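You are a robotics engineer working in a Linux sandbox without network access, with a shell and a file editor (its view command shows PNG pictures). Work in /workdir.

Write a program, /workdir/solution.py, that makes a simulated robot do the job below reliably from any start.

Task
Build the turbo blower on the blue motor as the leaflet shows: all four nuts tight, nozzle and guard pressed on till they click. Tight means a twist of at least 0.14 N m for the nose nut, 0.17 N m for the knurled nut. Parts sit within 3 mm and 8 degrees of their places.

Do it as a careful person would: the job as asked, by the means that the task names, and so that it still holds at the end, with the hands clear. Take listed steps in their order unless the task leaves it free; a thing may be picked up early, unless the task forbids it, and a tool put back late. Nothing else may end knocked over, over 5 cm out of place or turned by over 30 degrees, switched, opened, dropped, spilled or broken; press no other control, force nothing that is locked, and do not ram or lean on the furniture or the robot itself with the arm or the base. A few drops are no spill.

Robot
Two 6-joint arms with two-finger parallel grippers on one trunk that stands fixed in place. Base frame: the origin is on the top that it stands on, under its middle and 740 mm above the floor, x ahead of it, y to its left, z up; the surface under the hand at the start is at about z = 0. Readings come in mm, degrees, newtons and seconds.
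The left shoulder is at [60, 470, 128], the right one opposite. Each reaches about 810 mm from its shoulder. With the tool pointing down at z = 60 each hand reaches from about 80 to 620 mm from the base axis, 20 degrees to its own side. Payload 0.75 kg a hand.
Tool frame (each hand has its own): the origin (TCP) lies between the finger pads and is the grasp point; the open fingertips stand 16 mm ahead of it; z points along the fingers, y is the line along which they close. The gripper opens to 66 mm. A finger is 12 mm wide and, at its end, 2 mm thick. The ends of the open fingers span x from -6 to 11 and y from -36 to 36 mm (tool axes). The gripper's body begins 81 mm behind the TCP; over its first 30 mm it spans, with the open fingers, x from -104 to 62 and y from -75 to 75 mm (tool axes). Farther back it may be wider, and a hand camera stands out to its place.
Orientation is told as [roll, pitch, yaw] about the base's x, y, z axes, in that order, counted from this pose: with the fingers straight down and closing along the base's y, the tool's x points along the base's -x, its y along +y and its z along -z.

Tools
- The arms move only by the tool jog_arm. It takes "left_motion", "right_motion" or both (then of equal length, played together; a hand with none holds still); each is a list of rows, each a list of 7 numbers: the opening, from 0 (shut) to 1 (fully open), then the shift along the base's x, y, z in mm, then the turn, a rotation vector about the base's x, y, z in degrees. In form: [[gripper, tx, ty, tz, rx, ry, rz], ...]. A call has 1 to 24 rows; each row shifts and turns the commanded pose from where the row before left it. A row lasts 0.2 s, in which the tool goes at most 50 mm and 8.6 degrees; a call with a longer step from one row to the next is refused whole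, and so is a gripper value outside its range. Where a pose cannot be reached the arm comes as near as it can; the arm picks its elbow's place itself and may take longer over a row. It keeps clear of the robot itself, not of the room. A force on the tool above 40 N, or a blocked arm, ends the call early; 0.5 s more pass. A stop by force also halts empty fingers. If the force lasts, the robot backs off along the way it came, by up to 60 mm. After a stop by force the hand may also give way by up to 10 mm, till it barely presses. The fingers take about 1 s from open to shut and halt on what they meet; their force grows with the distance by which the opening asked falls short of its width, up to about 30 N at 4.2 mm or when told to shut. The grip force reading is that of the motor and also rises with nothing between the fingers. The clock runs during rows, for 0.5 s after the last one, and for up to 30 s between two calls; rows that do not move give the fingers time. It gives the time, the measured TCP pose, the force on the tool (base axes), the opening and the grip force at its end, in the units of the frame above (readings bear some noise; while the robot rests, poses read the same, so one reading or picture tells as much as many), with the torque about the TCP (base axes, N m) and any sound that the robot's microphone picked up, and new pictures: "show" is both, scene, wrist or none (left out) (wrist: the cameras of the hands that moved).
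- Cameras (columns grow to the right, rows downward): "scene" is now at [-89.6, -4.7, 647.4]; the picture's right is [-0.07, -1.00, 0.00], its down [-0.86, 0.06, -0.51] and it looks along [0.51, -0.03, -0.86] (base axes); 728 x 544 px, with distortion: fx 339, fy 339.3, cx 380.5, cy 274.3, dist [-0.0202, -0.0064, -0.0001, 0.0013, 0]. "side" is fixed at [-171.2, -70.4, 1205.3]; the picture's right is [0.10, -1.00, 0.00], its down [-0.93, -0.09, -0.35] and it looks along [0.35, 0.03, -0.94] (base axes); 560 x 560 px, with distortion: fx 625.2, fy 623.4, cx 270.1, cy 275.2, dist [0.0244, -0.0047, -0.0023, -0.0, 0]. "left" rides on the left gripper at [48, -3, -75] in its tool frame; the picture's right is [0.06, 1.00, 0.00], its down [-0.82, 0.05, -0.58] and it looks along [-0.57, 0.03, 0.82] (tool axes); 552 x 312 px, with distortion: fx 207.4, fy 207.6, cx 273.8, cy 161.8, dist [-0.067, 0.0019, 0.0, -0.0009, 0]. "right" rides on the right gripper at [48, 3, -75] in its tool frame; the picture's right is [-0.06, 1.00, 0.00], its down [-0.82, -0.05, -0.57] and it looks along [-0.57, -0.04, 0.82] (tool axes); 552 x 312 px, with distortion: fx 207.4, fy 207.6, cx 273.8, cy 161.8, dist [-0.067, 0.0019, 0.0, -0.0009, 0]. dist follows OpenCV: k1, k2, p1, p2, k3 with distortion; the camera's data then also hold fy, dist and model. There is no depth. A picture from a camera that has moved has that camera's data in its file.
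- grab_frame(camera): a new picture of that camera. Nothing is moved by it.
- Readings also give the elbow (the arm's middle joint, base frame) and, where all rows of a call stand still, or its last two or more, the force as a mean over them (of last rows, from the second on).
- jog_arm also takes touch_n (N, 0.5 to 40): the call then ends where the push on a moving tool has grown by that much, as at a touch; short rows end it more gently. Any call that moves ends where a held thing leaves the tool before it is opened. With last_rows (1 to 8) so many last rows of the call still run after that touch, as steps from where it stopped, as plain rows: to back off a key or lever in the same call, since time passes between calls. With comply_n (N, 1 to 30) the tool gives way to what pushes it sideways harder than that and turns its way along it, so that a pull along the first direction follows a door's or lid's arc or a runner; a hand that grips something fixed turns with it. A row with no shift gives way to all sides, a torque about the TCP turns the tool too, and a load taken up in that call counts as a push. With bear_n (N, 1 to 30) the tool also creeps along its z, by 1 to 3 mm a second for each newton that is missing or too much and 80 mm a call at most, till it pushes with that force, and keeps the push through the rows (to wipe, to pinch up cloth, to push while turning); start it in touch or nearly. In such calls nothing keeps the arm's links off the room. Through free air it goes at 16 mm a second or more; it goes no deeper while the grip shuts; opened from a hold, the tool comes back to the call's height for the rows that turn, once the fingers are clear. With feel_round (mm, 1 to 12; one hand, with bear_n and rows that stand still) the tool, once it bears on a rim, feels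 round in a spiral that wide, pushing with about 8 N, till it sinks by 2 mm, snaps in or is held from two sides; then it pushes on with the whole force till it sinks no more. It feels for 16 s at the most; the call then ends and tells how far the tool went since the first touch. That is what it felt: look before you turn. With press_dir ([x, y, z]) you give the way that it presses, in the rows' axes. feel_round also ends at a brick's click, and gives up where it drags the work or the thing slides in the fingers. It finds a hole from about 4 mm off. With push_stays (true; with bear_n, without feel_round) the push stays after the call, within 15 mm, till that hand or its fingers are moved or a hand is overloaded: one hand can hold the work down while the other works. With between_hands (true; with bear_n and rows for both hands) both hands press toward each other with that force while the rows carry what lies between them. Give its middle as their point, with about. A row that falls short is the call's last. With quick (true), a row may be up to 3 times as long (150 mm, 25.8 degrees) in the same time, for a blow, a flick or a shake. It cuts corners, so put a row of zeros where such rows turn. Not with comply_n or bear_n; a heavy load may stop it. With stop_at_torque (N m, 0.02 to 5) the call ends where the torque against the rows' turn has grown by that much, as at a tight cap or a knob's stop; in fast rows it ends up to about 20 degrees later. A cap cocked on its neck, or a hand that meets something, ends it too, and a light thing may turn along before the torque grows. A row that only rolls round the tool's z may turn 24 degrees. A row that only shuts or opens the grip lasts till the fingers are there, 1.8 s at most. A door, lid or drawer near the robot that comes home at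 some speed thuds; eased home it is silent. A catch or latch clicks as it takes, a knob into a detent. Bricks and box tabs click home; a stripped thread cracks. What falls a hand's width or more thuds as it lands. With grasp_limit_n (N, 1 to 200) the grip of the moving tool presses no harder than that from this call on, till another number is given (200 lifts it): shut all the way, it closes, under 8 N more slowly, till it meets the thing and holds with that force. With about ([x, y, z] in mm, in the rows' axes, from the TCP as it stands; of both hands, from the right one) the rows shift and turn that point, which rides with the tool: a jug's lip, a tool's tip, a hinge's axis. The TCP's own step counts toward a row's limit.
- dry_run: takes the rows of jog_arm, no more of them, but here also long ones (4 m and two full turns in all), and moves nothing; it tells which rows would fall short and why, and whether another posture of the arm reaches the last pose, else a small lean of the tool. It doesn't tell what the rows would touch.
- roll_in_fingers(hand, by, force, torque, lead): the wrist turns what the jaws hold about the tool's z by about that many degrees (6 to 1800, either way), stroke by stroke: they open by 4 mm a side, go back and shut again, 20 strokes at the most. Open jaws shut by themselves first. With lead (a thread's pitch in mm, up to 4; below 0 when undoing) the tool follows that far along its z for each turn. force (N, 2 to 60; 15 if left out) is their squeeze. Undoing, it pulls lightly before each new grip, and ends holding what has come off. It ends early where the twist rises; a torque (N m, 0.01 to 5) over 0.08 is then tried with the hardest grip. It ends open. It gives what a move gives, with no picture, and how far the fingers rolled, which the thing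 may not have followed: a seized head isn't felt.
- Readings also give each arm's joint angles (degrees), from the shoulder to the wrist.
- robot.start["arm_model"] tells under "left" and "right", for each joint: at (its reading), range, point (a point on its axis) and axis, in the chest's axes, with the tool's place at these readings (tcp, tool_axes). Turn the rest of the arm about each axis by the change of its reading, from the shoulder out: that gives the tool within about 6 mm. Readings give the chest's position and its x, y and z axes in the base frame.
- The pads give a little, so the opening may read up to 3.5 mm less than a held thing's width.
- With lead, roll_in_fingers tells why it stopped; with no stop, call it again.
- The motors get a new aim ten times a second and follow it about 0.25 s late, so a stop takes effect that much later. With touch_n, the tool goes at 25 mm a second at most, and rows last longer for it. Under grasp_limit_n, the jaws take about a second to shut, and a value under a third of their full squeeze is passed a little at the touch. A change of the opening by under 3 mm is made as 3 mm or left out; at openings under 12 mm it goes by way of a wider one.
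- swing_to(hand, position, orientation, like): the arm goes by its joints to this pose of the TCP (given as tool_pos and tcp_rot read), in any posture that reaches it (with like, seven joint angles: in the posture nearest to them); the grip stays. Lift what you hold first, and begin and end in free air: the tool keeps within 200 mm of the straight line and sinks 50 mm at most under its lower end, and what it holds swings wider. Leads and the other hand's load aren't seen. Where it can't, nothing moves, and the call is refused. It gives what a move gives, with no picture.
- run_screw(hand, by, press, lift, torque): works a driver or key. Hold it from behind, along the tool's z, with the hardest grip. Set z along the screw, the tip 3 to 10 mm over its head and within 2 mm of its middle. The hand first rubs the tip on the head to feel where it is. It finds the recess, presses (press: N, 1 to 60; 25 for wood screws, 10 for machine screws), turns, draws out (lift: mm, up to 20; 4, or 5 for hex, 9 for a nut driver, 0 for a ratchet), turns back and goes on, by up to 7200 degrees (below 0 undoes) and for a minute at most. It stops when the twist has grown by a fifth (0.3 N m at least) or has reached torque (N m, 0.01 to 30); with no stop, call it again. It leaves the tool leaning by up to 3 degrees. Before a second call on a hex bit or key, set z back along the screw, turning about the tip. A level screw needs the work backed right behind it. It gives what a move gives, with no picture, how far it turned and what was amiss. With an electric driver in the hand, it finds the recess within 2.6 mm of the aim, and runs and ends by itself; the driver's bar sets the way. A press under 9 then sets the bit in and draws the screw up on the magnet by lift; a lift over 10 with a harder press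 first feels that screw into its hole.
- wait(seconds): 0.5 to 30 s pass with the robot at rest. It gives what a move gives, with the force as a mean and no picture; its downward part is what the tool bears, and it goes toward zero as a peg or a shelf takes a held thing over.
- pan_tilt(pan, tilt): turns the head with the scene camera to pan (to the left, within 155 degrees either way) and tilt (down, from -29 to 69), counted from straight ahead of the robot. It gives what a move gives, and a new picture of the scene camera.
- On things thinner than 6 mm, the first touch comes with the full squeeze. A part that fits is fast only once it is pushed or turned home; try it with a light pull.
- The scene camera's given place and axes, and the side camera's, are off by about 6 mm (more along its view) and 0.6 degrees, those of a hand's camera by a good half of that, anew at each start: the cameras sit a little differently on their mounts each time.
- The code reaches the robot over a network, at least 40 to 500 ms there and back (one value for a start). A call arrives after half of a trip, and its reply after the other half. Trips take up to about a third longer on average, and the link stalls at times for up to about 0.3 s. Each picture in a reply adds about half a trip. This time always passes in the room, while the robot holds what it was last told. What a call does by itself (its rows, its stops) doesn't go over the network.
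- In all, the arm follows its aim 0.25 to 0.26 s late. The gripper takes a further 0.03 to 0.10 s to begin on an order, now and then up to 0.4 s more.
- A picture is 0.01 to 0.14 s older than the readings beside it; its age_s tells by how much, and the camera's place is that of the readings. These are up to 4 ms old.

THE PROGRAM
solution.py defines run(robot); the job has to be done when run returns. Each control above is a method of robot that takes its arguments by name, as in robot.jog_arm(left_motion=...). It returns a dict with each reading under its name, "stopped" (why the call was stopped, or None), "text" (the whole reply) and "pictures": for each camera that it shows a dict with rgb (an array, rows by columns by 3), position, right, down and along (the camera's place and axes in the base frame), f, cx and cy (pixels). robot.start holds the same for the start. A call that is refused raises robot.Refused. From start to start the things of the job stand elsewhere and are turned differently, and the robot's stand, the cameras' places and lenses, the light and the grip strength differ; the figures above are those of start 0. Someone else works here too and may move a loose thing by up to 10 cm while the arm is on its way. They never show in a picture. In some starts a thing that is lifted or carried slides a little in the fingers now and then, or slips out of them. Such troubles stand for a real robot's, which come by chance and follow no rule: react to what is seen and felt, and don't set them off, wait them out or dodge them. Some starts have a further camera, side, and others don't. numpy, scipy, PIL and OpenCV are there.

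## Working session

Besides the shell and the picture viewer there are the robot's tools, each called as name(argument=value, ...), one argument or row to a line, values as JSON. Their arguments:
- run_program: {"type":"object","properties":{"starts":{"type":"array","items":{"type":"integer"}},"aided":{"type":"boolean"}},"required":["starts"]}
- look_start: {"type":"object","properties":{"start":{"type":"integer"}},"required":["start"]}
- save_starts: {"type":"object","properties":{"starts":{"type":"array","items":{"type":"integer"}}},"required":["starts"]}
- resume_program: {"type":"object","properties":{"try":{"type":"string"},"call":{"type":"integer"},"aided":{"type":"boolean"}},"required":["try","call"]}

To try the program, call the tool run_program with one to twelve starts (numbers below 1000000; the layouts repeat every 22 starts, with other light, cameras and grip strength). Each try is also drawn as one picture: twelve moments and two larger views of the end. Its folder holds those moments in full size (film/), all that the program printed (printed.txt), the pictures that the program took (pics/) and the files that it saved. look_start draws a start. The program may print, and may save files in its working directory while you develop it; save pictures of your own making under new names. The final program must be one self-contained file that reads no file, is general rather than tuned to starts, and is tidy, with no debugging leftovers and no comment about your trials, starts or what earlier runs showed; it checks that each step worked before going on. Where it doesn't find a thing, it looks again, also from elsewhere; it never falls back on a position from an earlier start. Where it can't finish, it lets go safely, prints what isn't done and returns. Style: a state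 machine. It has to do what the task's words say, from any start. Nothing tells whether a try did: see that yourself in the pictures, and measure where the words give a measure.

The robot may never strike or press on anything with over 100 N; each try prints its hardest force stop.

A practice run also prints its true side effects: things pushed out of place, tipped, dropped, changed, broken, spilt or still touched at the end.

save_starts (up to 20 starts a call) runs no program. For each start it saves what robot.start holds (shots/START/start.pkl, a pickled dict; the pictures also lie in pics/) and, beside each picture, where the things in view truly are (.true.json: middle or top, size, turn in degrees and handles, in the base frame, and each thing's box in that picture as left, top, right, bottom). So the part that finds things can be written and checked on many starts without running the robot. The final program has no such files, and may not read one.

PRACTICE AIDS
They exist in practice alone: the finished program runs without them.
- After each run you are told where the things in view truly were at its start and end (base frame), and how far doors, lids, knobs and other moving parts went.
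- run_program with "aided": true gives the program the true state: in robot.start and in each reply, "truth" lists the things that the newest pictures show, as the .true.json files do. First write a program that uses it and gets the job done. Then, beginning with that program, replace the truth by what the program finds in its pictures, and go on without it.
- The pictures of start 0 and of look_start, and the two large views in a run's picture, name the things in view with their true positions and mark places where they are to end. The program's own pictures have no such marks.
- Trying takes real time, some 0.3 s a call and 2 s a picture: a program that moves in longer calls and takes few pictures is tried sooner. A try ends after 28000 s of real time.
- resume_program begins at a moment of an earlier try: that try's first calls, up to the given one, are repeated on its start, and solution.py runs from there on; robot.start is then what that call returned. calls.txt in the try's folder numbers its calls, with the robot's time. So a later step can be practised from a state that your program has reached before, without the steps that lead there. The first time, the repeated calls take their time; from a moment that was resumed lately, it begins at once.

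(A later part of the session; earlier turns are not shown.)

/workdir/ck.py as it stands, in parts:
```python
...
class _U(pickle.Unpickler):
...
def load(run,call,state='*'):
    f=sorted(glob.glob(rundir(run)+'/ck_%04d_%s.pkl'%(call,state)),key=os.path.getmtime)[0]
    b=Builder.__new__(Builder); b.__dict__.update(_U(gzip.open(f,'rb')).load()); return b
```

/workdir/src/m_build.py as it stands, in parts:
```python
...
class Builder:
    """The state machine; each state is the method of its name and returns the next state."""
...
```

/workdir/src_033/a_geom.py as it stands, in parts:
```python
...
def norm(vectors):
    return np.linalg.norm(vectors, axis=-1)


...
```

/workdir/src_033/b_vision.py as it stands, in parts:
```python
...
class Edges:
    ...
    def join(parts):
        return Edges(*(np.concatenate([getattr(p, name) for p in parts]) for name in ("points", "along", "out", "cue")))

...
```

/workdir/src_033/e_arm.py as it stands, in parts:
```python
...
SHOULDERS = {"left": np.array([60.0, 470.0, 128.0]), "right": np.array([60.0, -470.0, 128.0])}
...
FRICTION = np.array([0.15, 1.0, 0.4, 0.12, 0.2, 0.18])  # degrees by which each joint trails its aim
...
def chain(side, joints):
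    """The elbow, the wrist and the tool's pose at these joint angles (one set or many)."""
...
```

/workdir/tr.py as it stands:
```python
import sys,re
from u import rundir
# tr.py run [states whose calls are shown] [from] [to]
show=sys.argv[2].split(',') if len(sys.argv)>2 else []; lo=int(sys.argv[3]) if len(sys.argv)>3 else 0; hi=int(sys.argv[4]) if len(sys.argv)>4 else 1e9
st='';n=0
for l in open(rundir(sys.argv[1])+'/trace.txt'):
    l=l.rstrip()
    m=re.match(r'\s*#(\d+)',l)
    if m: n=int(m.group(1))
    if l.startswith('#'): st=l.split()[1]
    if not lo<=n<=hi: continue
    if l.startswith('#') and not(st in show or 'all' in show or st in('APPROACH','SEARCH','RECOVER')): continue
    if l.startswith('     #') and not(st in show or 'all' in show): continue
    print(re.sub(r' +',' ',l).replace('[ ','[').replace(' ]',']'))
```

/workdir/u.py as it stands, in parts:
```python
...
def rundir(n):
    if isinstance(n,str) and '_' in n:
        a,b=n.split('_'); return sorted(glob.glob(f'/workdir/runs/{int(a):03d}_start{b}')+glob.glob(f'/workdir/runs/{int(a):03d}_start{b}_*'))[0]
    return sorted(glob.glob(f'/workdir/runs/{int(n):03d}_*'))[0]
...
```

```bash
cd /workdir; python tr.py 36_5 all 712 760 | cut -c1-200 | head -80
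```

```text
 #712 r rows 28 w 35.7 gf 0 F [8. 8. -2.] at [206. -226. 80.]
 examine knurled nut share 0.82 n 81 seen 1.00 [-0. 0.1 -1.1 -0. 0. 0.] at [194.4 -224.2 7.7] TRUE c[189. -224. 9.] z[0. 18.] yaw -19 tilt 0
#712 GRASP knurled nut left 4 cpu 84
 #713 r rows 6 w 35.7 gf 0 F [3. 1. 8.] rel [0.3 -1.8 -14. 0.2 0.2 0.4]
 sharpen knurled nut share 0.85 n 84 seen 1.00 [-0.5 -0.2 -0.3 0. 0. 0.] at [194.9 -224.3 7.4] TRUE c[189. -224. 9.] z[0. 18.] yaw -19 tilt 0
 #714 r rows 2 w 35.7 gf 0 F [-6. -9. -1.] rel [-0.8 1.7 -13.8 0.2 0.1 -0.]
 #715 r rows 4 w 35.7 gf 0 F [1. -0. 6.] rel [-0.6 -0.4 -0.1 0.4 0. 0.2]
 #716 r rows 3 w 22.4 gf 33 F [2. -4. 7.] rel [-0.5 0. 0.7 0.3 0.1 0.]
 #717 r rows 2 w 22.4 gf 33 F [-0. 1. -10.] rel [0.4 1.5 -5.1 0.2 0.2 -0.1]
 #718 r rows 8 w 22.4 gf 33 F [0. 1. -10.] rel [-0.8 1.6 -55.7 0.1 -0.1 0.1]
 in_hand knurled nut share 0.72 n 72 seen 1.00 [0.3 0.1 0. 0.3 0.1 -0.2] near 0.72 far 0.73 [0.2 0.2 0. 0.4 0.3 -0.3] at [204.9 -222.8 63.1] TRUE c[199. -223. 65.] z[56. 74.] yaw -19 tilt 0
#718 CARRY knurled nut left 4 cpu 84
 #719 r rows 16 w 22.4 gf 33 F [-2. -8. -1.] rel [-0.2 -0.2 26.2 -0.1 0.2 0.]
 in_hand knurled nut share 0.75 n 76 seen 1.00 [-0. -0. 0.2 0.3 -0. -0.2] near 0.75 far 0.78 [0.1 0. 0.4 0.4 -0.2 -0.2] at [264.4 50. 156.9] TRUE c[259. 51. 160.] z[151. 169.] yaw -79 tilt 0
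#719 INSERT knurled nut left 4 cpu 84
 #720 r rows 3 w 22.4 gf 33 F [13. 29. 7.] rel [-0.1 -1.1 14.2 0.1 0.6 -0.1]
 #721 r rows 2 w 22.4 gf 33 F [-3. -9. -9.] rel [-0.4 -1.1 16.6 0. 0.6 -0.2]
 #722 r rows 2 w 22.4 gf 32 F [-4. -9. -9.] rel [-0. 0.3 21. -0. 0.4 -0.2]
 #723 r rows 9 w 22.4 gf 33 F [10. 23. 5.] rel [0.5 0.4 9.9 -0.1 0.2 0.1]
 in_hand knurled nut share 0.74 n 74 seen 1.00 [-0.1 0.1 -0. 0.3 0.2 -0.4] near 0.74 far 0.75 [-0.2 0.1 0. 0.5 0.7 -0.7] at [263.9 50.6 140.2] TRUE c[258. 52. 143.] z[134. 152.] yaw -79 tilt 0
#723 TIGHTEN knurled nut left 4 cpu 84
 #724 r rows 3 w 32.7 gf 0 F [13. 27. 6.] tips [0.1 1.2 15.8] tw 0.03 rolled 129
 #725 r rows 14 w 32.7 gf 0 F [8. 18. 3.] tips [0. 0.9 16.2] tw -0.05 rolled -160
 #726 r rows 2 w 32.7 gf 0 F [-11. -25. -8.] tips [0.4 -0.3 22.] tw -0.05 rolled -160
 #727 r rows 2 w 32.7 gf 0 F [11. 25. 4.] tips [-0.6 -0.3 14.4] tw -0.01 rolled -160
 #728 r rows 2 w 32.7 gf 0 F [-11. -24. -8.] tips [0.5 -0.7 22.] tw 0.01 rolled -160
 #729 r rows 2 w 32.7 gf 0 F [12. 27. 6.] tips [-0.2 0.5 17.1] tw 0.04 rolled -160
 #730 r rows 1 w 32.7 gf 0 F [-8. -16. -8.] tips [-0.1 0.6 19.2] tw -0.02 rolled -160
 #731 r rows 3 w 23.2 gf 33 F [6. 12. 6.] tips [-0.4 0.5 20.4] tw -0.01 rolled -160
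 #732 r rows 24 w 0.0 gf 26 F [-9. -20. -7.] tips [-8.6 -6.2 25.7] tw -0.01 rolled 66 {'stop_at_torque': 0.1} stopped in row 18 (right hand): the torque grew by the amount asked
 #734 r rows 3 w 33.1 gf 0 F [-8. -16. -7.] tips [-8.9 -6.7 27.] tw 0.02 rolled 66
 #735 r rows 2 w 33.1 gf 0 F [-6. -13. -2.] tips [-0.4 1.1 15.1] tw 0.05 rolled 67
 #736 r rows 2 w 33.1 gf 0 F [-6. -12. -2.] tips [0.5 0.4 20.6] tw -0.01 rolled 67
 #737 r rows 2 w 33.1 gf 0 F [10. 26. 5.] tips [-0.1 -0.6 12.4] tw -0.00 rolled 66
 #738 r rows 2 w 33.1 gf 0 F [-4. -10. -4.] tips [0.4 -0.8 23.7] tw 0.01 rolled 67
 #739 r rows 1 w 33.1 gf 0 F [-8. -18. -8.] tips [0.3 -0.7 23.9] tw 0.01 rolled 67
 #740 r rows 3 w 2.3 gf 33 F [-3. -19. -0.] tips [-9.3 -7.7 24.4] tw 0.26 rolled 67
!! the knurled nut is not on its thread
#740 RECOVER knurled nut left 4 cpu 85
#741 RELEASE knurled nut left 4 cpu 85
 #742 r rows 3 w 31.9 gf 0 F [9. 20. 6.] at [275. 40. 162.]
 #743 r rows 2 w 31.9 gf 0 F [-12. -26. -9.] at [276. 39. 174.]
#743 CHECK knurled nut left 4 cpu 85
 #744 r rows 1 w 31.9 gf 0 F [-12. -25. -10.] at [276. 39. 174.]
 on_motor knurled nut share 0.62 n 60 seen 0.96 [0.2 -0. -0.6 0.1 -0.2 0.] near 0.62 far 0.76 [0.5 -0.3 -2.7 0.2 -0. 0.] at [264.6 51.1 137.] TRUE c[259. 52. 138.] z[129. 147.] yaw 58 tilt 0
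 #745 r rows 14 w 31.9 gf 0 F [-4. -10. -2.] at [266. 48. 181.]
 #746 r rows 6 w 31.9 gf 0 F [14. 30. 6.] at [266. 48. 152.]
#746 TIGHTEN knurled nut left 4 cpu 85
 #747 r rows 3 w 31.9 gf 0 F [13. 27. 5.] tips [0.1 0.5 16.1] tw -0.02 rolled 129
 #748 r rows 14 w 31.9 gf 0 F [11. 26. 6.] tips [0.1 -0.6 16.2] tw 0.01 rolled -160
 #749 r rows 1 w 31.9 gf 0 F [-8. -17. -8.] tips [-0.1 -0.5 16.8] tw -0.00 rolled -160
 #750 r rows 3 w 23.6 gf 33 F [-7. -14. -2.] tips [0.4 0.3 17.3] tw -0.01 rolled -160
 #751 r rows 24 w 22.8 gf 33 F [1. 6. 2.] tips [0.4 0.1 17.1] tw 0.11 rolled 160 {'stop_at_torque': 0.1}
 #752 r rows 3 w 32.7 gf 0 F [-4. -8. -5.] tips [0.5 0.1 17.3] tw 0.05 rolled 160
 #753 r rows 15 w 32.7 gf 0 F [6. 13. 5.] tips [0.3 -0.6 17.1] tw -0.04 rolled -160
 #754 r rows 3 w 23.2 gf 33 F [-7. -14. -2.] tips [0.6 -0. 17.3] tw -0.02 rolled -160
 #755 r rows 24 w 22.4 gf 33 F [-10. -22. -6.] tips [0.3 -0.1 17.8] tw 0.14 rolled 160 {'stop_at_torque': 0.1}
 #756 r rows 3 w 32.7 gf 0 F [-3. -6. -3.] tips [0.3 -0.1 17.9] tw 0.04 rolled 160
 #757 r rows 15 w 32.7 gf 0 F [1. 3. 0.] tips [0.2 -0.6 17.2] tw -0.00 rolled -160
 #758 r rows 3 w 23.2 gf 32 F [-8. -18. -4.] tips [0.3 -0.1 17.4] tw -0.03 rolled -160
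 #759 r rows 24 w 22.4 gf 33 F [4. 9. 5.] tips [0.1 -0.2 17.7] tw 0.08 rolled 160 {'stop_at_torque': 0.1}
 #760 r rows 3 w 32.7 gf 0 F [-2. -4. -2.] tips [0.2 -0.2 17.8] tw -0.02 rolled 160
```

```bash
cd /workdir; python tr.py 36_5 all 815 905 | cut -c1-190 | head -130
```

```text
 #815 r rows 1 w 31.5 gf 0 F [-12. -24. -10.] at [265. 48. 169.]
 on_motor knurled nut share 0.89 n 89 seen 1.00 [-0.1 -0.1 -0.7 0. -0.1 0.] near 0.89 far 0.90 [0.4 0.2 -1.5 0.3 -0.2 -0.] at [264.7 50.8 130.1] TRUE c[259. 52. 131.] z[122. 140.] yaw -82 ti
#815 NEXT knurled nut left 3 cpu 85
#816 APPROACH knurled nut left 3 cpu 86
 #817 r rows 24 w 65.7 gf 0 F [12. 1. 7.] at [289. -470. 291.]
 #819 l rows 35 w 35.3 gf 0 F [-1. -2. 6.] at [194. 52. 70.]
 examine knurled nut share 0.78 n 78 seen 1.00 [-0.3 0.6 -0.5 0. 0.1 -0.] at [227.9 53.5 8.3] TRUE c[222. 54. 9.] z[0. 18.] yaw 152 tilt 0
#819 GRASP knurled nut left 3 cpu 88
 #820 l rows 6 w 35.3 gf 0 F [-0. -4. 6.] rel [-1. -1.4 -12.1 0.3 -0. 0.]
 sharpen knurled nut share 0.75 n 56 seen 1.00 [0. -0.2 -0.7 0. 0. -0.] at [227.9 53.3 7.6] TRUE c[222. 54. 9.] z[0. 18.] yaw 152 tilt 0
 #821 l rows 4 w 35.3 gf 0 F [-0. -4. 5.] rel [-1. -1. 1.3 0.2 -0.1 -0.2]
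 #822 l rows 3 w 22.4 gf 34 F [-2. 7. 4.] rel [-1.3 -2. 3.5 0.4 -0.2 0.]
 #823 l rows 2 w 22.4 gf 33 F [0. 0. -10.] rel [0.3 -2.6 0.3 0.6 -0.3 0.3]
 #824 l rows 8 w 22.4 gf 33 F [1. 1. -10.] rel [0.1 -0.5 -51.6 0.4 -0.2 0.2]
 in_hand knurled nut share 0.60 n 43 seen 1.00 [-0.5 -0.2 -0.9 0.2 -0. -0.2] near 0.60 far 0.73 [-2.1 -0.2 -1.1 -0.1 5.8 0.2] at [202.2 53.7 56.3] TRUE c[197. 55. 58.] z[49. 67.] yaw 150 til
#824 CARRY knurled nut left 3 cpu 88
 #825 l rows 16 w 0.0 gf 25 F [-1. 5. -2.] rel [15.9 -37.6 85.8 0.1 2.2 -42.6] stopped in row 6 (left hand): the held thing left the tool
!! stopped in row 6 (left hand): the held thing left the tool; the commanded pose is now the measured one
#825 RECOVER knurled nut left 3 cpu 89
 #827 l rows 3 w 0.0 gf 26 F [0. -3. -0.] rel [15.8 -37.3 85.6 0. 2.3 -42.4]
 #828 l rows 3 w 36.1 gf 0 F [-1. -2. 0.] at [185. 54. 106.]
#828 NEXT knurled nut left 3 cpu 89
#829 SEARCH knurled nut left 3 cpu 89
 #831 l rows 30 w 66.1 gf 0 F [10. -0. 3.] at [288. 470. 291.]
 stock pics/888_scene.png +nut[230 154]
#832 NEXT knurled nut left 3 cpu 90
#833 APPROACH knurled nut left 3 cpu 91
 #835 l rows 28 w 36.1 gf 0 F [0. 2. 5.] at [225. 152. 79.]
 examine knurled nut share 0.65 n 66 seen 1.00 [-0.4 -0.2 -0.9 0. -0. -0.] at [234. 155.7 7.9]
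#835 GRASP knurled nut left 3 cpu 92
 #836 l rows 6 w 36.1 gf 0 F [0. -2. 7.] rel [0.7 -0.7 -13.4 0.2 -0.1 0.]
 sharpen knurled nut share 0.78 n 79 seen 1.00 [0.2 -0.1 -2.7 -0. 0.1 0.] at [234.3 155.6 5.3]
 #837 l rows 4 w 36.1 gf 0 F [0. -3. 7.] rel [0.5 -1. 1.3 0.1 -0. 0.3]
 #838 l rows 3 w 22.4 gf 33 F [-3. 2. 7.] rel [0.5 -1.3 1.8 0.3 -0. 0.1]
 #839 l rows 2 w 22.4 gf 34 F [-0. -1. -9.] rel [1.3 -0.9 -3.5 0.3 0.2 0.1]
 #840 l rows 8 w 22.4 gf 33 F [-1. 0. -9.] rel [0.2 -1.1 -54.1 0.1 -0.1 0.1]
 in_hand knurled nut share 0.76 n 76 seen 1.00 [-1.2 -0.9 -5.3 1.8 -2.3 0.3] near 0.45 far 0.76 [-1.2 -0.9 -5.3 1.8 -2.3 0.3] at [228.9 152.9 58.2] TRUE c[224. 154. 65.] z[56. 74.] yaw 176 t
#840 CARRY knurled nut left 3 cpu 92
 #841 l rows 14 w 22.4 gf 33 F [-18. 24. -11.] rel [-1. -0.3 25.7 -0.1 0.2 0.1]
 in_hand knurled nut share 0.80 n 80 seen 1.00 [-0. 0.1 -0. -0.2 -0. -0.1] near 0.80 far 0.81 [-0.1 -0. -0.1 -0.6 -0.1 -0.2] at [391.4 45.6 156.6] TRUE c[387. 47. 163.] z[154. 173.] yaw 131 
#841 INSERT knurled nut left 3 cpu 92
 #842 l rows 3 w 22.4 gf 33 F [14. -19. 4.] rel [-1.3 -0.1 13.5 -0. 0.5 -0.1]
 #843 l rows 2 w 22.4 gf 33 F [-16. 19. -8.] rel [-0. 0. 23.8 0.1 0. -0.]
 #844 l rows 2 w 22.4 gf 33 F [18. -24. 7.] rel [0.1 0.2 17.7 0.3 0.3 0.]
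 #845 l rows 9 w 22.4 gf 33 F [18. -22. 11.] rel [1.4 0. 8.1 0.1 -0.5 -0.]
 in_hand knurled nut share 0.72 n 72 seen 1.00 [-0. 0.1 0. -0.1 0. -0.1] near 0.72 far 0.70 [-0.7 -0.4 0.1 -2. 3.7 -0.1] at [393.4 44.2 138.9] TRUE c[389. 45. 146.] z[136. 156.] yaw 131 tilt
#845 TIGHTEN knurled nut left 3 cpu 92
 #846 l rows 3 w 32.7 gf 0 F [-10. 14. -7.] tips [4.6 2.5 23.2] tw 0.02 rolled 142 thud
 #847 l rows 2 w 32.7 gf 0 F [20. -25. 6.] tips [-0.6 0.5 9.5] tw -0.03 rolled 142
!! the left arm does not come to its aim
#847 RECOVER knurled nut left 3 cpu 92
#848 RELEASE knurled nut left 3 cpu 92
 #849 l rows 4 w 32.7 gf 0 F [-17. 22. -10.] at [390. 45. 170.]
#849 CHECK knurled nut left 3 cpu 92
 #850 l rows 1 w 32.7 gf 0 F [-16. 22. -9.] at [390. 45. 170.]
 on_motor knurled nut share 0.25 n 25 seen 1.00 [0.1 -0.5 0. 0.2 0. -0.] near 0.25 far 0.29 [1.2 0.7 -2.2 -0.2 0.5 0.] at [391.1 44.6 138.4]
 #852 l rows 42 w 65.4 gf 0 F [17. -21. 8.] at [422. 59. 209.]
 on_motor knurled nut share 0.25 n 25 seen 1.00 [0.4 0.2 -0. 0. 0.2 -0.] near 0.25 far 0.34 [-0.6 0. -8.7 0.2 0.3 -0.] at [391.8 44.9 138.3]
 #853 l rows 18 w 65.4 gf 0 F [11. -2. 6.] at [290. 471. 291.]
 #854 r rows 19 w 65.7 gf 0 F [-18. -20. -7.] at [406. 9. 202.]
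 on_motor knurled nut share 0.19 n 19 seen 1.00 [-0.2 -0.1 0. 0.1 -0.2 0.] near 0.19 far 0.25 [0.3 -0.2 -10.1 0.1 0.3 -0.] at [391.1 45.1 138.4]
!! the knurled nut is not in its seat
#854 RECOVER knurled nut left 3 cpu 93
#854 NEXT knurled nut left 3 cpu 93
 stock pics/911_scene.png +nut[497 -46]
#855 APPROACH knurled nut left 3 cpu 94
 #856 r rows 24 w 35.7 gf 0 F [-2. -1. 5.] at [491. -55. 77.]
 examine knurled nut share 0.62 n 63 seen 1.00 [0.9 0.2 -1.7 0.1 -0. -0.] at [494.7 -47.9 7.1] TRUE c[490. -45. 9.] z[0. 18.] yaw -28 tilt 180
#856 GRASP knurled nut left 3 cpu 94
 #857 r rows 6 w 35.7 gf 0 F [3. 2. 6.] rel [-2. -2.4 -13.4 0.2 0.4 -0.1]
 sharpen knurled nut share 0.79 n 77 seen 1.00 [0.3 0.8 -2.7 -0. -0. 0.] at [495.1 -47. 4.4] TRUE c[490. -45. 9.] z[0. 18.] yaw -28 tilt 180
 #858 r rows 2 w 35.7 gf 0 F [12. 12. -4.] rel [2.8 0.6 -6.9 0.1 0.8 -0.1]
 #859 r rows 2 w 35.7 gf 0 F [-20. -19. -2.] rel [-2.5 0.7 -19.3 0.1 0.6 -0.2]
 #860 r rows 2 w 35.7 gf 0 F [23. 22. -1.] rel [2.9 -0.8 -9.3 0.1 1.1 -0.1]
 #861 r rows 2 w 35.7 gf 0 F [12. 11. -4.] rel [0. -0. -14.3 -0.1 -0.2 -0.]
 #862 r rows 4 w 35.7 gf 0 F [-17. -18. 0.] rel [-4.1 -0.1 -6.6 -0.2 -0.8 0.]
 #863 r rows 2 w 35.7 gf 0 F [21. 21. -2.] rel [2.6 1.2 5. -0.4 -0.1 0.1]
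 #864 r rows 2 w 35.7 gf 0 F [-18. -16. -1.] rel [-1.3 0.3 -1.4 -0.2 -0.6 0.]
 #865 r rows 3 w 22.4 gf 32 F [-9. -9. -0.] rel [-1.7 -0.5 -2. -0.2 -0.6 0.]
 #866 r rows 2 w 22.4 gf 33 F [18. 18. -3.] rel [-1.8 -0.1 -5.3 -0.2 -0.3 0.]
 #867 r rows 8 w 22.4 gf 33 F [-1. 1. -10.] rel [-1.5 -0.7 -51.7 -0.2 -0.2 -0.1]
 in_hand knurled nut share 0.54 n 52 seen 1.00 [-0.6 -0.6 -0.9 0.4 0. -0.3] near 0.54 far 0.72 [0.5 0.5 -4. -0.1 -0.4 0.4] at [488.8 -54.2 55.] TRUE c[484. -53. 58.] z[49. 67.] yaw -28 tilt 
#867 CARRY knurled nut left 3 cpu 94
 #868 r rows 23 w 22.4 gf 33 F [2. 3. 5.] rel [2.8 0.6 21.9 -0.4 0.3 0.]
 in_hand knurled nut share 0.57 n 55 seen 1.00 [0.3 0.3 -1. -0. -0. 0.] near 0.57 far 0.71 [1.1 1.2 -3. -0.1 -0.2 0.2] at [153.4 1.3 29.7] TRUE c[148. 2. 35.] z[26. 45.] yaw -27 tilt 179
#868 SET_DOWN knurled nut left 3 cpu 95
 #869 r rows 4 w 22.4 gf 32 F [0. 3. 5.] rel [3.2 -0.1 1.3 -0.4 0.3 0.]
 #870 r rows 2 w 22.4 gf 33 F [2. 9. -6.] rel [-0.1 -2.3 0.3 -1. 0.2 -0.1]
 #871 r rows 2 w 22.4 gf 33 F [3. 18. -4.] rel [-0.5 1.4 5. 0.2 0.1 0.2]
 #872 r rows 5 w 22.4 gf 34 F [1. -0. 5.] rel [-0.9 1.8 1. 0.4 -0. 0.4]
 #873 r rows 3 w 35.3 gf 0 F [1. 2. 0.] rel [-1.9 1.6 0.7 0.4 0.3 0.4]
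 #874 r rows 8 w 35.3 gf 0 F [1. 1. -9.] at [142. -7. 83.]
#874 APPROACH knurled nut left 3 cpu 95
 #875 r rows 22 w 66.1 gf 0 F [11. 1. 5.] at [293. -470. 289.]
 #877 l rows 30 w 35.3 gf 0 F [-0. -4. 6.] at [142. -1. 80.]
 examine knurled nut share 0.55 n 56 seen 1.00 [0.2 -0.4 -0.7 -0. 0. -0.] at [149.8 1.4 8.2]
#877 GRASP knurled nut left 3 cpu 96
 #878 l rows 6 w 35.3 gf 0 F [-1. -3. 6.] rel [-0.2 -0.7 -13.6 0.2 0.1 -0.1]
 sharpen knurled nut share 0.73 n 74 seen 1.00 [-0.3 0.4 -3.1 -0.1 -0. -0.] at [149.5 1.8 5.1]
 #879 l rows 4 w 35.3 gf 0 F [0. -4. 6.] rel [-0.1 -0.3 0.1 0.2 0.1 -0.1]
 #880 l rows 3 w 22.4 gf 33 F [-1. -3. 9.] rel [0.4 0.1 0.5 0.1 0.1 -0.1]
 #881 l rows 2 w 22.4 gf 33 F [0. -2. -9.] rel [1. -1. -1.1 0.4 0.2 -0.1]
 #882 l rows 8 w 22.4 gf 33 F [-0. -1. -9.] rel [-0.8 0.2 -49.5 0.6 0.2 0.3]
 in_hand knurled nut share 0.72 n 73 seen 1.00 [-1.5 -1.1 -5.7 -0.2 0.9 0.2] near 0.42 far 0.72 [-1.5 -1.1 -5.7 -0.2 0.9 0.2] at [144.3 -1.5 52.2] TRUE c[139. 0. 59.] z[50. 68.] yaw -29 tilt
#882 CARRY knurled nut left 3 cpu 96
 #883 l rows 18 w 22.4 gf 33 F [18. -26. 6.] rel [-0.7 -1. 21.4 0.2 0.6 0.1]
 in_hand knurled nut share 0.67 n 68 seen 1.00 [-0.3 -0.1 -0.6 0.5 -1. -0.1] near 0.67 far 0.77 [0.3 0.1 -0.8 1.6 -3.5 0.] at [390.7 44.7 151.3] TRUE c[386. 46. 159.] z[149. 168.] yaw -74 ti
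#883 INSERT knurled nut left 3 cpu 96
 #884 l rows 3 w 22.4 gf 33 F [-17. 22. -10.] rel [0.4 -0.2 18. 0.2 0.1 0.1]
 #885 l rows 9 w 22.4 gf 33 F [13. -20. 7.] rel [-1. -0.7 5.7 0. 0.2 -0.1]
 in_hand knurled nut share 0.78 n 79 seen 1.00 [0.1 -0.1 -0.1 -0.1 -0.4 0.2] near 0.78 far 0.81 [0.1 -0.2 -0.4 -0.1 -0.9 0.2] at [391.2 44.9 136.] TRUE c[386. 46. 143.] z[134. 153.] yaw -74 
#885 TIGHTEN knurled nut left 3 cpu 96
 #886 l rows 3 w 32.7 gf 0 F [-8. 12. -6.] tips [2.3 1.8 23.3] tw -0.04 rolled 141
 #887 l rows 2 w 32.7 gf 0 F [18. -24. 5.] tips [0.3 -0.1 10.6] tw 0.01 rolled 141
 #888 l rows 2 w 32.7 gf 0 F [-2. 3. -9.] tips [-0.2 -0.2 19.] tw 0.02 rolled 141
 #889 l rows 15 w 32.7 gf 0 F [9. -13. -0.] tips [0.3 -2.2 21.] tw -0.03 rolled -160
 #890 l rows 2 w 32.7 gf 0 F [17. -24. 5.] tips [-0.9 1. 12.9] tw 0.03 rolled -160
 #891 l rows 2 w 32.7 gf 0 F [-14. 20. -8.] tips [0.1 -0.8 21.5] tw -0.04 rolled -160
 #892 l rows 2 w 32.7 gf 0 F [10. -16. 6.] tips [0.2 0.4 18.] tw 0.00 rolled -160
 #893 l rows 1 w 32.7 gf 0 F [5. -8. 3.] tips [0.1 0.3 17.3] tw 0.00 rolled -160
 #894 l rows 3 w 14.8 gf 33 F [3. -3. 0.] tips [0.2 -0.7 17.3] tw -0.00 rolled -160
 #895 l rows 24 w 14.8 gf 33 F [0. -2. 2.] tips [-0.5 0. 19.3] tw 0.04 rolled 160 {'stop_at_torque': 0.1}
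 #896 l rows 3 w 32.7 gf 0 F [-7. 9. -5.] tips [-0.5 0.4 19.5] tw 0.03 rolled 160
 #897 l rows 15 w 32.7 gf 0 F [-6. 7. -6.] tips [0.5 0.7 17.5] tw -0.03 rolled -160
 #898 l rows 3 w 14.8 gf 33 F [2. -2. 1.] tips [0.3 -0.8 17.5] tw -0.04 rolled -160
 #899 l rows 24 w 14.4 gf 33 F [-4. 5. 0.] tips [-0. -0.1 18.5] tw -0.00 rolled 160 {'stop_at_torque': 0.1}
 #900 l rows 3 w 32.7 gf 0 F [-3. 5. -2.] tips [0.1 0.3 18.7] tw 0.01 rolled 160
 #901 l rows 15 w 32.7 gf 0 F [-2. 3. -2.] tips [-0.1 0.1 18.] tw -0.01 rolled -160
 #902 l rows 2 w 32.7 gf 0 F [9. -12. 7.] tips [0.1 0.4 14.7] tw -0.04 rolled -160
 #903 l rows 1 w 32.7 gf 0 F [-1. 2. -2.] tips [0. 0.3 14.6] tw -0.03 rolled -160
```

```bash
cd /workdir; grep -c 'held thing left' runs/036_start*/trace.txt | tr '\n' ' '; grep -c 'thud' runs/036_start*/trace.txt | tr '\n' ' '; echo; for i in 0 1 3 4 6 7 8 9 11 12; do echo "== $i"; grep '!!' runs/036_start$i/trace.txt | cut -c1-110 | sort | uniq -c | sort -rn | head -5; done; cat ck.py; cat u.py | head -30
```

```text
runs/036_start0/trace.txt:0 runs/036_start1/trace.txt:0 runs/036_start10/trace.txt:0 runs/036_start11/trace.txt:0 runs/036_start12/trace.txt:0 runs/036_start3/trace.txt:0 runs/036_start4/trace.txt:1 runs/036_start5/trace.txt:6 runs/036_start6/trace.txt:0 runs/036_start7/trace.txt:0 runs/036_start8/trace.txt:2 runs/036_start9/trace.txt:0 runs/036_start0/trace.txt:0 runs/036_start1/trace.txt:0 runs/036_start10/trace.txt:0 runs/036_start11/trace.txt:0 runs/036_start12/trace.txt:0 runs/036_start3/trace.txt:0 runs/036_start4/trace.txt:0 runs/036_start5/trace.txt:1 runs/036_start6/trace.txt:0 runs/036_start7/trace.txt:0 runs/036_start8/trace.txt:0 runs/036_start9/trace.txt:0 
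== 0
      1 !! the vane does not go into its slot
== 1
== 3
== 4
== 6
== 7
== 8
      1 !! stopped in row 4 (right hand): the held thing left the tool; the commanded pose is now the measured one
== 9
== 11
== 12
from dv import *
import dv,pickle,gzip,glob,os
np.set_printoptions(precision=1,suppress=True,linewidth=200)
class _U(pickle.Unpickler):
    def persistent_load(s,p):
        G=vars(dv); return {'g':lambda:G[p[1]],'s':lambda:STEPS[p[1]],'seat':lambda:STEPS[p[1][0]].seats[p[1][1]],'e':lambda:State[p[1]],'r':lambda:None,'none':lambda:None}[p[0]]()
def load(run,call,state='*'):
    f=sorted(glob.glob(rundir(run)+'/ck_%04d_%s.pkl'%(call,state)),key=os.path.getmtime)[0]
    b=Builder.__new__(Builder); b.__dict__.update(_U(gzip.open(f,'rb')).load()); return b
import pickle, json, numpy as np, cv2, glob, os
from PIL import Image
def load(s): return pickle.load(open(f'/workdir/shots/{s}/start.pkl','rb'))
def truth(s):
    T={}
    for f in glob.glob(f'/workdir/shots/{s}/pics/*.true.json'):
        for t in json.load(open(f))['things']:
            T[(t['name'],tuple(t['centre']))]=t
    return list(T.values())
def save(name,im): Image.fromarray(np.ascontiguousarray(im).astype(np.uint8)).save('/workdir/v/'+name+'.png')
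def up(im,k): return cv2.resize(im,None,fx=k,fy=k,interpolation=cv2.INTER_CUBIC)
def grid(ims,n):
    h=max(i.shape[0] for i in ims); w=max(i.shape[1] for i in ims)
    r=(len(ims)+n-1)//n
    G=np.zeros((h*r,w*n,3),np.uint8)
    for k,i in enumerate(ims):
        G[k//n*h:k//n*h+i.shape[0],k%n*w:k%n*w+i.shape[1]]=i
    return G
def cam_K(p): return np.array([[p['f'],0,p['cx']],[0,p['fy'],p['cy']],[0,0,1.]])
def cam_R(p): return np.array([p['right'],p['down'],p['along']],float).T
def pproj(p,X):
    X=np.atleast_2d(np.array(X,float)); Y=(X-np.array(p['position']))@cam_R(p)
    return cv2.projectPoints(Y,np.zeros(3),np.zeros(3),cam_K(p),np.array(p['dist'],float))[0][:,0]
def pback(p,uv,z=0):
    n=cv2.undistortPoints(np.array(uv,float).reshape(-1,1,2),cam_K(p),np.array(p['dist'],float))[:,0]
    d=np.c_[n,np.ones(len(n))]@cam_R(p).T; o=np.array(p['position'])
    return o+d*((z-o[2])/d[:,2])[:,None]
def topview(p,z,x0,x1,y0,y1,res):
    xs=np.arange(x1,x0,-res); ys=np.arange(y1,y0,-res)
    X,Y=np.meshgrid(xs,ys,indexing='ij')
```

```bash
cd /workdir; cat > fr.py <<'E'
from ck import *
import sys
# true friction per joint by start: measured - goal against lean
np.set_printoptions(precision=2,suppress=True,linewidth=200)
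for r in sys.argv[1].split(','):
    D={'left':[],'right':[]}; seen=set()
    for f in sorted(glob.glob(rundir(r)+'/ck_*')):
        st=f.split('_',3)[-1][:-4]
        if st not in('GRASP','CARRY','INSERT','SLOT','SET_DOWN','APPROACH','CHECK','NEXT'): continue
        b=Builder.__new__(Builder); b.__dict__.update(_U(gzip.open(f,'rb')).load()) if False else None
        import ck; b.__dict__.update(ck._U(gzip.open(f,'rb')).load())
        for a in b.arms:
            key=tuple(a.goal.round(3))
            if a.aim_known and key not in seen:
                seen.add(key); e,_,t=chain(a.side,a.goal); D[a.side].append(np.r_[a.joints-a.goal,a.lean,norm((t[:3,3]-SHOULDERS[a.side])[:2])])
    for s,d in D.items():
        d=np.array(d); out=[]
        for j in range(6):
            m=abs(d[:,6+j])>.95; A=np.c_[d[m,6+j],np.ones(m.sum())]; x=np.linalg.lstsq(A,d[m,j],rcond=None)[0]
            out.append('%.2f%+.2f~%.2f'%(FRICTION[j]-x[0],x[1],np.std(d[m,j]-A@x)))
        print(r,s[0],len(d),' '.join(out))
E
python fr.py 36_0,36_1,36_3,36_4,36_5,36_6,36_7,36_8,36_9,36_11,36_12
```

```text
36_0 l 51 0.13-0.03~0.13 1.05+0.09~0.25 0.37+0.03~0.23 0.15-0.03~0.23 0.16+0.02~0.22 0.16+0.05~0.25
36_0 r 54 0.13-0.02~0.13 1.16+0.12~0.36 0.48+0.11~0.45 0.09-0.06~0.15 0.26-0.03~0.36 0.11-0.05~0.27
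36_1 l 29 0.09+0.02~0.14 1.19+0.03~0.32 0.39+0.39~0.58 0.12-0.04~0.19 0.10-0.28~0.37 0.17-0.01~0.29
36_1 r 34 0.15-0.32~0.20 0.46-0.17~0.39 0.77-0.16~0.34 0.48+0.05~0.17 0.41+0.22~0.28 0.08-0.24~0.41
36_3 l 88 0.09+0.05~0.11 0.94+0.15~0.29 0.40+0.15~0.39 0.08-0.05~0.17 0.23-0.14~0.32 0.17-0.12~0.29
36_3 r 26 0.17-0.11~0.33 1.06+0.43~0.67 0.48-0.08~0.69 0.06+0.13~0.18 0.22+0.02~0.42 0.23-0.22~0.37
36_4 l 56 0.08-0.00~0.15 1.02+0.14~0.47 0.32-0.15~0.79 0.09+0.02~0.14 0.14+0.16~0.43 0.17-0.07~0.26
36_4 r 43 -0.00-0.12~0.16 1.12+0.00~0.32 0.53+0.24~0.51 0.08+0.05~0.23 0.29-0.00~0.37 0.16+0.01~0.26
36_5 l 75 0.11-0.00~0.11 1.12+0.03~0.35 0.54+0.21~0.38 0.11-0.01~0.15 0.31-0.10~0.27 0.15+0.02~0.20
36_5 r 58 0.15-0.10~0.15 1.11+0.36~0.54 0.51-0.22~0.66 0.14+0.04~0.26 0.29+0.02~0.44 0.21-0.22~0.34
36_6 l 30 0.14-0.08~0.14 1.05+0.09~0.23 0.32-0.30~0.32 0.10-0.08~0.28 0.16+0.34~0.23 0.18-0.02~0.28
36_6 r 65 0.09-0.50~0.32 1.16+0.38~0.34 0.17-0.16~0.41 0.05+0.09~0.21 0.18-0.17~0.27 0.14-0.26~0.35
36_7 l 96 0.08+0.17~0.18 0.96-0.03~0.34 0.49+0.46~0.43 0.08-0.05~0.20 0.29-0.21~0.32 0.11+0.17~0.26
36_7 r 21 0.13+0.00~0.11 0.97+0.31~0.33 0.40-0.04~0.23 0.06-0.09~0.17 0.19+0.04~0.22 0.20+0.08~0.23
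36_8 l 15 0.09-0.10~0.08 1.01-0.25~0.34 0.44+0.37~0.61 0.16-0.09~0.14 0.27-0.07~0.38 0.22-0.15~0.18
36_8 r 33 0.12+0.14~0.10 0.15-0.41~0.61 0.77-0.22~0.30 0.09-0.04~0.12 0.22+0.38~0.31 0.27+0.36~0.25
36_9 l 87 0.09+0.01~0.16 1.00+0.07~0.34 0.44+0.33~0.43 0.03+0.06~0.39 0.23-0.15~0.36 0.11+0.02~0.43
36_9 r 30 0.15+0.00~0.11 1.02-0.01~0.36 0.43+0.19~0.49 0.11-0.05~0.17 0.22-0.07~0.29 0.19-0.09~0.23
36_11 l 92 0.13-0.21~0.23 0.95+0.19~0.32 0.49-0.14~0.28 0.13-0.01~0.23 0.26+0.06~0.21 0.17-0.14~0.32
36_11 r 25 0.16+0.06~0.14 1.04+0.03~0.33 0.41+0.15~0.25 0.02-0.10~0.17 0.17+0.02~0.24 0.13+0.01~0.26
36_12 l 52 0.06-0.01~0.13 1.07-0.06~0.36 0.46+0.53~0.52 0.12-0.06~0.16 0.31-0.31~0.36 0.06-0.15~0.24
36_12 r 46 0.08+0.05~0.19 1.05-0.05~0.60 0.41+0.31~1.02 0.08-0.00~0.20 0.27-0.16~0.58 0.16+0.05~0.30
```

```bash
cd /workdir; cat vs2.py; for r in 36_1 36_6 36_8; do grep -n 'SLOT\|PRESS' runs/036_start${r#36_}/trace.txt | awk '{print $1,$2}' | cut -d: -f2 | head -14 | tr '\n' ' '; echo; done
```

```text
import sys,re,glob
import numpy as np
R=[]
for d in sorted(glob.glob('runs/%03d_start*'%int(sys.argv[1]))):
    L=open(d+'/trace.txt').read().split('\n')
    for i,l in enumerate(L):
        if re.match(r'#\d+ SLOT',l):
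            j=i+1
            while not L[j].startswith(('#','!!')): j+=1
            C=[(int(re.search(r'rows (\d+)',x).group(1)),np.array(re.search(r'rel \[([^\]]*)\]',x).group(1).split(),float),x.split()[1]) for x in L[i+1:j] if 'rel [' in x]
            ends=[k-1 for k,c in enumerate(C) if c[0]>=12]
            if C[-1][0]<12: ends.append(len(C)-1)
            for n,k in enumerate(ends):
                ok=k==len(C)-1
                R.append((d.split('start')[1],l.split()[0],n,ok,C[k][2],np.array([c[1][:3] for c in C[k-6:k+1]])))
R.sort(key=lambda r:r[5][1][1])
for r in R:
    a=r[5]
    if not r[3] or abs(a[1][1])>1.3 or a[6][2]>1.2: print('%2s %4s %d %s %s hover y %.1f z %.1f | dip y %.1f z %.1f | sw y %.1f z %.1f| fwd %.1f %.1f %.1f | end %.1f %.1f %.1f'%(r[0],r[1],r[2],'ok ' if r[3] else 'BAD',r[4],a[0][1],a[0][2],a[1][1],a[1][2],a[2][1],a[2][2],*a[3],*a[6]))
A=np.array([r[5] for r in R if r[3]]); print('ok mean',A.mean(0).round(1).tolist(),'std',A.std(0).round(1).tolist())
#59 PRESS #105 SLOT #130 SLOT #152 SLOT #185 SLOT #210 SLOT #232 PRESS #243 PRESS #253 PRESS #263 PRESS #273 PRESS #284 PRESS #295 PRESS #306 PRESS 
#60 PRESS #105 SLOT #132 SLOT #153 SLOT #191 SLOT #231 SLOT #287 SLOT #326 SLOT #348 PRESS #358 PRESS #368 PRESS #379 PRESS #392 PRESS #403 PRESS 
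#51 PRESS #94 SLOT #115 SLOT #149 PRESS #162 PRESS #173 PRESS #182 PRESS #193 PRESS #202 PRESS #212 PRESS #222 PRESS #232 PRESS #242 PRESS #253 PRESS 
```

```bash
cd /workdir; python tr.py 36_1 all 200 243 | cut -c1-215; echo; python tr.py 36_6 all 318 348 | cut -c1-215
```

```text
 #200 l rows 16 w 20.2 gf 0 F [-2. 2. 3.] at [473. 44. 78.]
 examine diffuser vane share 0.79 n 63 seen 1.00 [-0.3 -0.7 -0.3 0.1 -0. -6.] at [489. 46.9 11.5] TRUE c[490. 46. 12.] z[0. 24.] yaw 9 tilt 0
#200 GRASP diffuser vane left 12 cpu 37
 #201 l rows 6 w 20.2 gf 0 F [4. -6. 5.] rel [1.7 0.1 -16.9 0.2 0.1 -0.2]
 sharpen diffuser vane share 0.75 n 60 seen 1.00 [0.1 0.3 -0.6 -0. 0.1 -0.4] at [489.1 47.2 10.9] TRUE c[490. 46. 12.] z[0. 24.] yaw 9 tilt 0
 #202 l rows 4 w 20.2 gf 0 F [-19. 21. 0.] rel [2.1 3.9 2.8 -0.5 0.6 0.1]
 #203 l rows 2 w 20.2 gf 0 F [-20. 24. -1.] rel [-1.8 -2.3 -3.2 0. 0.2 0.1]
 #204 l rows 2 w 20.2 gf 0 F [22. -26. -1.] rel [2.9 -0.1 5.6 -0.2 0.3 0.3]
 #205 l rows 2 w 20.2 gf 0 F [13. -16. -2.] rel [-0.9 -0.5 -3. -0.2 0.2 0.1]
 #206 l rows 3 w 6.8 gf 34 F [-4. 4. -1.] rel [-1.5 -0. -3.7 -0.1 0.4 0.]
 #207 l rows 2 w 6.8 gf 33 F [-7. 8. -7.] rel [-3.8 -0.7 -8.2 -0. 0.3 0.]
 #208 l rows 8 w 6.8 gf 33 F [-1. 2. -9.] rel [-1.1 0.1 -53.2 -0.5 0.6 0.4]
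 in_hand diffuser vane share 0.72 n 58 seen 1.00 [0.6 0.4 0.3 -0.6 0.9 1.4] near 0.72 far 0.76 [3.9 0.4 -2.2 -1.6 -1.1 0.6] at [472.8 45.4 58.1] TRUE c[473. 44. 59.] z[47. 71.] yaw 8 tilt 0
#208 CARRY diffuser vane left 12 cpu 37
 #210 l rows 25 w 6.8 gf 34 F [11. -23. 1.] rel [9.4 -0.8 15.7 0.1 -7.8 -0.5]
 in_hand diffuser vane share 0.54 n 43 seen 1.00 [-0.1 0.3 -0.1 0.4 0.3 0.3] near 0.54 far 0.70 [2.9 0.6 -2.1 0.9 -1.8 0.2] at [280.9 -88.4 102.9] TRUE c[279. -92. 103.] z[89. 118.] yaw -83 tilt 8
#210 SLOT diffuser vane left 12 cpu 37
 #211 l rows 3 w 6.8 gf 33 F [3. -8. 4.] rel [8.9 0.5 10.9 -0.1 -7.8 -0.3]
 #212 l rows 2 w 6.8 gf 33 F [-11. 23. -5.] rel [11. -0.5 16. -0.1 -7.9 -0.3]
 #213 l rows 5 w 6.8 gf 32 F [3. -4. 8.] rel [12.6 -1.2 8. 0.1 -8.4 -0.1]
 #214 l rows 7 w 6.8 gf 33 F [10. -20. 2.] rel [-0.1 0.8 5.5 0.2 -8.1 -0.1]
 #215 l rows 5 w 6.8 gf 33 F [9. -18. 2.] rel [-0.8 0.8 4.1 -0.1 -7.2 -0.3]
 #216 l rows 4 w 6.8 gf 32 F [-9. 24. -0.] rel [-0.2 0.9 7.1 0.5 -0.8 0.1]
 #217 l rows 5 w 6.8 gf 33 F [-5. 18. 2.] rel [1.6 0.8 7.7 0.4 -0.9 -0.1]
 #218 l rows 14 w 6.8 gf 33 F [4. -9. 12.] rel [4.9 6.8 8.2 0.1 -0.5 -0.2]
 #219 l rows 3 w 7.7 gf 6 F [-3. 6. 5.] rel [3.9 7.2 7.9 0.1 -0.3 -0.1]
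 #220 l rows 3 w 6.8 gf 33 F [7. -15. 13.] rel [4.8 7.3 7.9 0. -0.6 -0.]
 #221 l rows 5 w 6.6 gf 33 F [1. -4. -7.] rel [2.9 6.8 10.4 -0.1 0.5 -0.2]
 in_hand diffuser vane share 0.48 n 38 seen 0.99 [2.1 -0.3 1.1 -1.2 0. -0.3] near 0.48 far 0.62 [-0.1 -0.5 2.6 -1.7 7.2 -1.] at [287.7 -84.2 98.9] TRUE c[286. -85. 101.] z[88. 115.] yaw -83 tilt 7
 #222 l rows 3 w 6.6 gf 34 F [11. -24. 0.] rel [11.5 -1. 11.3 0. -7.6 -0.3]
 #223 l rows 5 w 6.6 gf 33 F [2. -5. 6.] rel [13.5 -2.9 8.1 -0.1 -8.3 -0.2]
 #224 l rows 7 w 6.6 gf 33 F [8. -18. 0.] rel [0.3 -1.6 6.4 -0.2 -8.4 -0.3]
 #225 l rows 5 w 6.6 gf 33 F [11. -20. 3.] rel [-0.4 0.3 6. 0.3 -7.5 -0.3]
 #226 l rows 4 w 6.6 gf 33 F [-9. 22. -3.] rel [0.5 0.3 4.3 0.4 -0.5 -0.1]
 #227 l rows 5 w 6.6 gf 33 F [-2. 10. 2.] rel [2.6 0.2 3.1 0.5 -0.6 -0.3]
 #228 l rows 3 w 7.5 gf 6 F [-2. 6. 4.] rel [2.8 -0.1 2.9 0.4 -0.7 -0.3]
 #229 l rows 3 w 7.5 gf 5 F [5. -9. 7.] rel [3.3 -0.5 1. 0.5 -0.7 -0.3]
#229 RELEASE diffuser vane left 12 cpu 37
 #230 l rows 3 w 16.5 gf 0 F [-2. 4. -1.] at [279. -84. 109.]
 #231 l rows 4 w 16.5 gf 0 F [-2. 5. -9.] at [278. -82. 128.]
#231 CHECK diffuser vane left 12 cpu 37
 #232 l rows 9 w 65.6 gf 0 F [-1. 7. 0.] at [201. -115. 133.]
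 on_motor diffuser vane share 0.73 n 41 seen 1.00 [-0.6 -0.1 1.9 -1.9 13.4 0.8] at [281.4 -83.1 89.4] TRUE c[279. -84. 91.] z[76. 107.] yaw -81 tilt 15
#232 PRESS diffuser vane left 12 cpu 37
 #234 l rows 26 w 65.6 gf 0 F [11. -2. 8.] tips [-544.8 88.3 197.1] tilt 0
 #235 r rows 19 w 1.1 gf 0 F [-7. -13. -2.] tips [2. 1.1 39.] tilt 1
 #236 r rows 3 w 1.1 gf 0 F [2. 1. 6.] tips [0.6 0.6 33.9] tilt 0
 #237 r rows 6 w 0.4 gf 0 F [6. 7. 18.] tips [0.3 1.4 27.3] tilt 0
 #238 r rows 6 w 1.1 gf 0 F [-4. -9. 8.] tips [0.7 0.3 27.3] tilt 0
 #239 r rows 6 w 1.1 gf 0 F [-1. -4. 14.] tips [0.7 0.3 27.3] tilt 0
 #240 r rows 6 w 1.1 gf 0 F [6. 10. 28.] tips [0.7 0.5 27.2] tilt 0
 #241 r rows 6 w 1.3 gf 1 F [-3. -7. 21.] tips [0.9 0.4 27.3] tilt 0
#241 RELEASE diffuser vane left 12 cpu 37
 #242 r rows 4 w 1.1 gf 0 F [-5. -5. -6.] at [282. -86. 131.]
#242 CHECK diffuser vane left 12 cpu 37
 #243 r rows 10 w 66.0 gf 0 F [4. 14. 2.] at [252. -80. 159.]
 on_motor diffuser vane share 0.98 n 55 seen 1.00 [-1.2 0.2 1.3 2.2 14.3 -0.2] at [280.8 -82.8 88.7] TRUE c[279. -84. 91.] z[76. 107.] yaw -81 tilt 15
#243 PRESS diffuser vane left 12 cpu 38

 #319 r rows 40 w 20.3 gf 0 F [-0. 2. 6.] at [132. 40. 81.]
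 stock pics/361_right.png +sleeve[220 -485]
 examine diffuser vane share 0.70 n 47 seen 1.00 [0.4 -0.3 0. 0. -0.1 -3.2] at [137.3 46.8 11.8] TRUE c[133. 46. 12.] z[0. 24.] yaw 44 tilt 0
#319 GRASP diffuser vane left 10 cpu 51
 #320 r rows 6 w 20.3 gf 0 F [0. 4. 6.] rel [3.4 2.4 -16.3 0.1 -0.1 0.1]
 sharpen diffuser vane share 0.86 n 62 seen 1.00 [0.5 -0.1 -0.1 0. 0.2 2.3] at [137.7 47. 11.8] TRUE c[133. 46. 12.] z[0. 24.] yaw 44 tilt 0
 #321 r rows 2 w 20.3 gf 0 F [2. 16. -2.] rel [-1.7 -0.8 -14.9 -0.3 0. 0.1]
 #322 r rows 4 w 20.3 gf 0 F [-0. 4. 7.] rel [0.3 1. 0.1 0.2 0.3 0.3]
 #323 r rows 3 w 7.5 gf 33 F [-1. -13. 1.] rel [-0.8 1.8 2.3 -0.1 -0.1 0.3]
 #324 r rows 2 w 7.8 gf 33 F [0. -1. -9.] rel [0.4 2.3 -0.2 -0.4 -0.2 0.2]
 #325 r rows 8 w 7.8 gf 33 F [1. -0. -8.] rel [-0.3 0.1 -51.3 -0.1 -0.1 -0.2]
 in_hand diffuser vane share 0.79 n 57 seen 1.00 [-1.4 -0.3 -0.3 0.3 1.2 -4.1] near 0.79 far 0.85 [-2.4 0. -4.2 0.2 1.3 -4.5] at [130.4 40.9 64.3] TRUE c[127. 39. 65.] z[53. 77.] yaw 40 tilt 1
#325 CARRY diffuser vane left 10 cpu 51
 #326 r rows 20 w 7.8 gf 33 F [1. 2. 6.] rel [16. 1.6 19.2 -0. -8. -0.7]
 in_hand diffuser vane share 0.68 n 49 seen 1.00 [-0.2 0. 0.1 -0.3 0.5 -0.4] near 0.68 far 0.75 [-1.2 0.4 -5. -0.2 -0.1 -1.8] at [284.5 -157.3 107.1] TRUE c[284. -157. 105.] z[91. 119.] yaw -32 tilt 9
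#326 SLOT diffuser vane left 10 cpu 51
 #327 r rows 3 w 7.8 gf 33 F [1. 2. 6.] rel [13.7 1.6 12.7 -0.3 -7.9 -0.2]
 #328 r rows 2 w 7.8 gf 33 F [6. 14. -1.] rel [11.4 -0.2 11.1 -0.3 -8.1 -0.3]
 #329 r rows 5 w 7.5 gf 33 F [-0. 4. 17.] rel [14.1 1.5 8.2 0.5 -8.8 0.1]
 #330 r rows 7 w 7.5 gf 33 F [1. -13. 7.] rel [5.7 0.9 7.9 0.4 -9. -0.3]
 #331 r rows 5 w 7.5 gf 33 F [6. 13. 8.] rel [2.7 2.9 8.1 1.2 -7.4 -0.5]
 #332 r rows 4 w 7.5 gf 33 F [2. 6. 9.] rel [2.6 2.7 9.3 1.7 -0.5 0.1]
 #333 r rows 5 w 7.5 gf 33 F [4. 10. 14.] rel [2.7 3.1 9.2 2. -0.3 -0.3]
 #334 r rows 14 w 7.5 gf 33 F [-1. 4. 24.] rel [2.7 7.6 9.3 0.3 -0.3 -0.4]
 #335 r rows 3 w 8.8 gf 2 F [-1. 3. 8.] rel [3.4 7.6 3. 0.2 0. -0.3]
 #336 r rows 3 w 7.8 gf 33 F [-0. 1. 9.] rel [3.5 7.6 2.7 0.2 0. -0.3]
 #337 r rows 4 w 7.8 gf 33 F [1. -1. -10.] rel [3.3 6.5 11.8 -0.4 -0.1 -0.3]
 in_hand diffuser vane share 0.33 n 24 seen 1.00 [1.8 -0.6 0. 0.3 0.2 0.6] near 0.33 far 0.50 [2.4 -0.5 5.8 0.5 3.8 1.] at [278.7 -148.9 99.5] TRUE c[277. -148. 104.] z[89. 120.] yaw -28 tilt 15
 #338 r rows 3 w 7.5 gf 33 F [5. 10. -0.] rel [10.9 -0.6 12.2 0. -8. -0.1]
 #339 r rows 5 w 7.5 gf 33 F [-1. -1. 10.] rel [11.5 -1.1 5.3 0.2 -8.1 -0.1]
 #340 r rows 7 w 7.5 gf 32 F [-0. -11. 3.] rel [2.4 -1.2 2.7 0.1 -8.6 -0.4]
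 #341 r rows 5 w 7.5 gf 33 F [6. 11. 2.] rel [1.4 -1.3 2.7 0.1 -7.3 -0.7]
 #342 r rows 4 w 7.5 gf 33 F [3. 8. 7.] rel [1. -1.3 2.5 0.5 -0.3 -0.4]
 #343 r rows 5 w 7.5 gf 33 F [1. 9. 10.] rel [1.2 -1.3 2.5 0.2 0. -0.4]
 #344 r rows 3 w 8.6 gf 6 F [3. 10. 8.] rel [1.3 -1.1 2.5 0.5 0. -0.2]
 #345 r rows 3 w 8.8 gf 4 F [-9. -11. 18.] rel [1.5 -0.9 2.3 0.6 -0.1 -0.3]
#345 RELEASE diffuser vane left 10 cpu 52
 #346 r rows 3 w 16.9 gf 0 F [-0. 1. -0.] at [270. -152. 100.]
 #347 r rows 5 w 16.9 gf 0 F [-0. 1. -9.] at [271. -152. 126.]
#347 CHECK diffuser vane left 10 cpu 52
 #348 r rows 10 w 66.0 gf 0 F [6. 11. 4.] at [217. -208. 162.]
 on_motor diffuser vane share 0.86 n 48 seen 1.00 [-2.7 0.2 2.8 0.6 15.3 -1.1] at [271.2 -152.7 90.2] TRUE c[271. -152. 92.] z[76. 108.] yaw -30 tilt 17
#348 PRESS diffuser vane left 10 cpu 52
```

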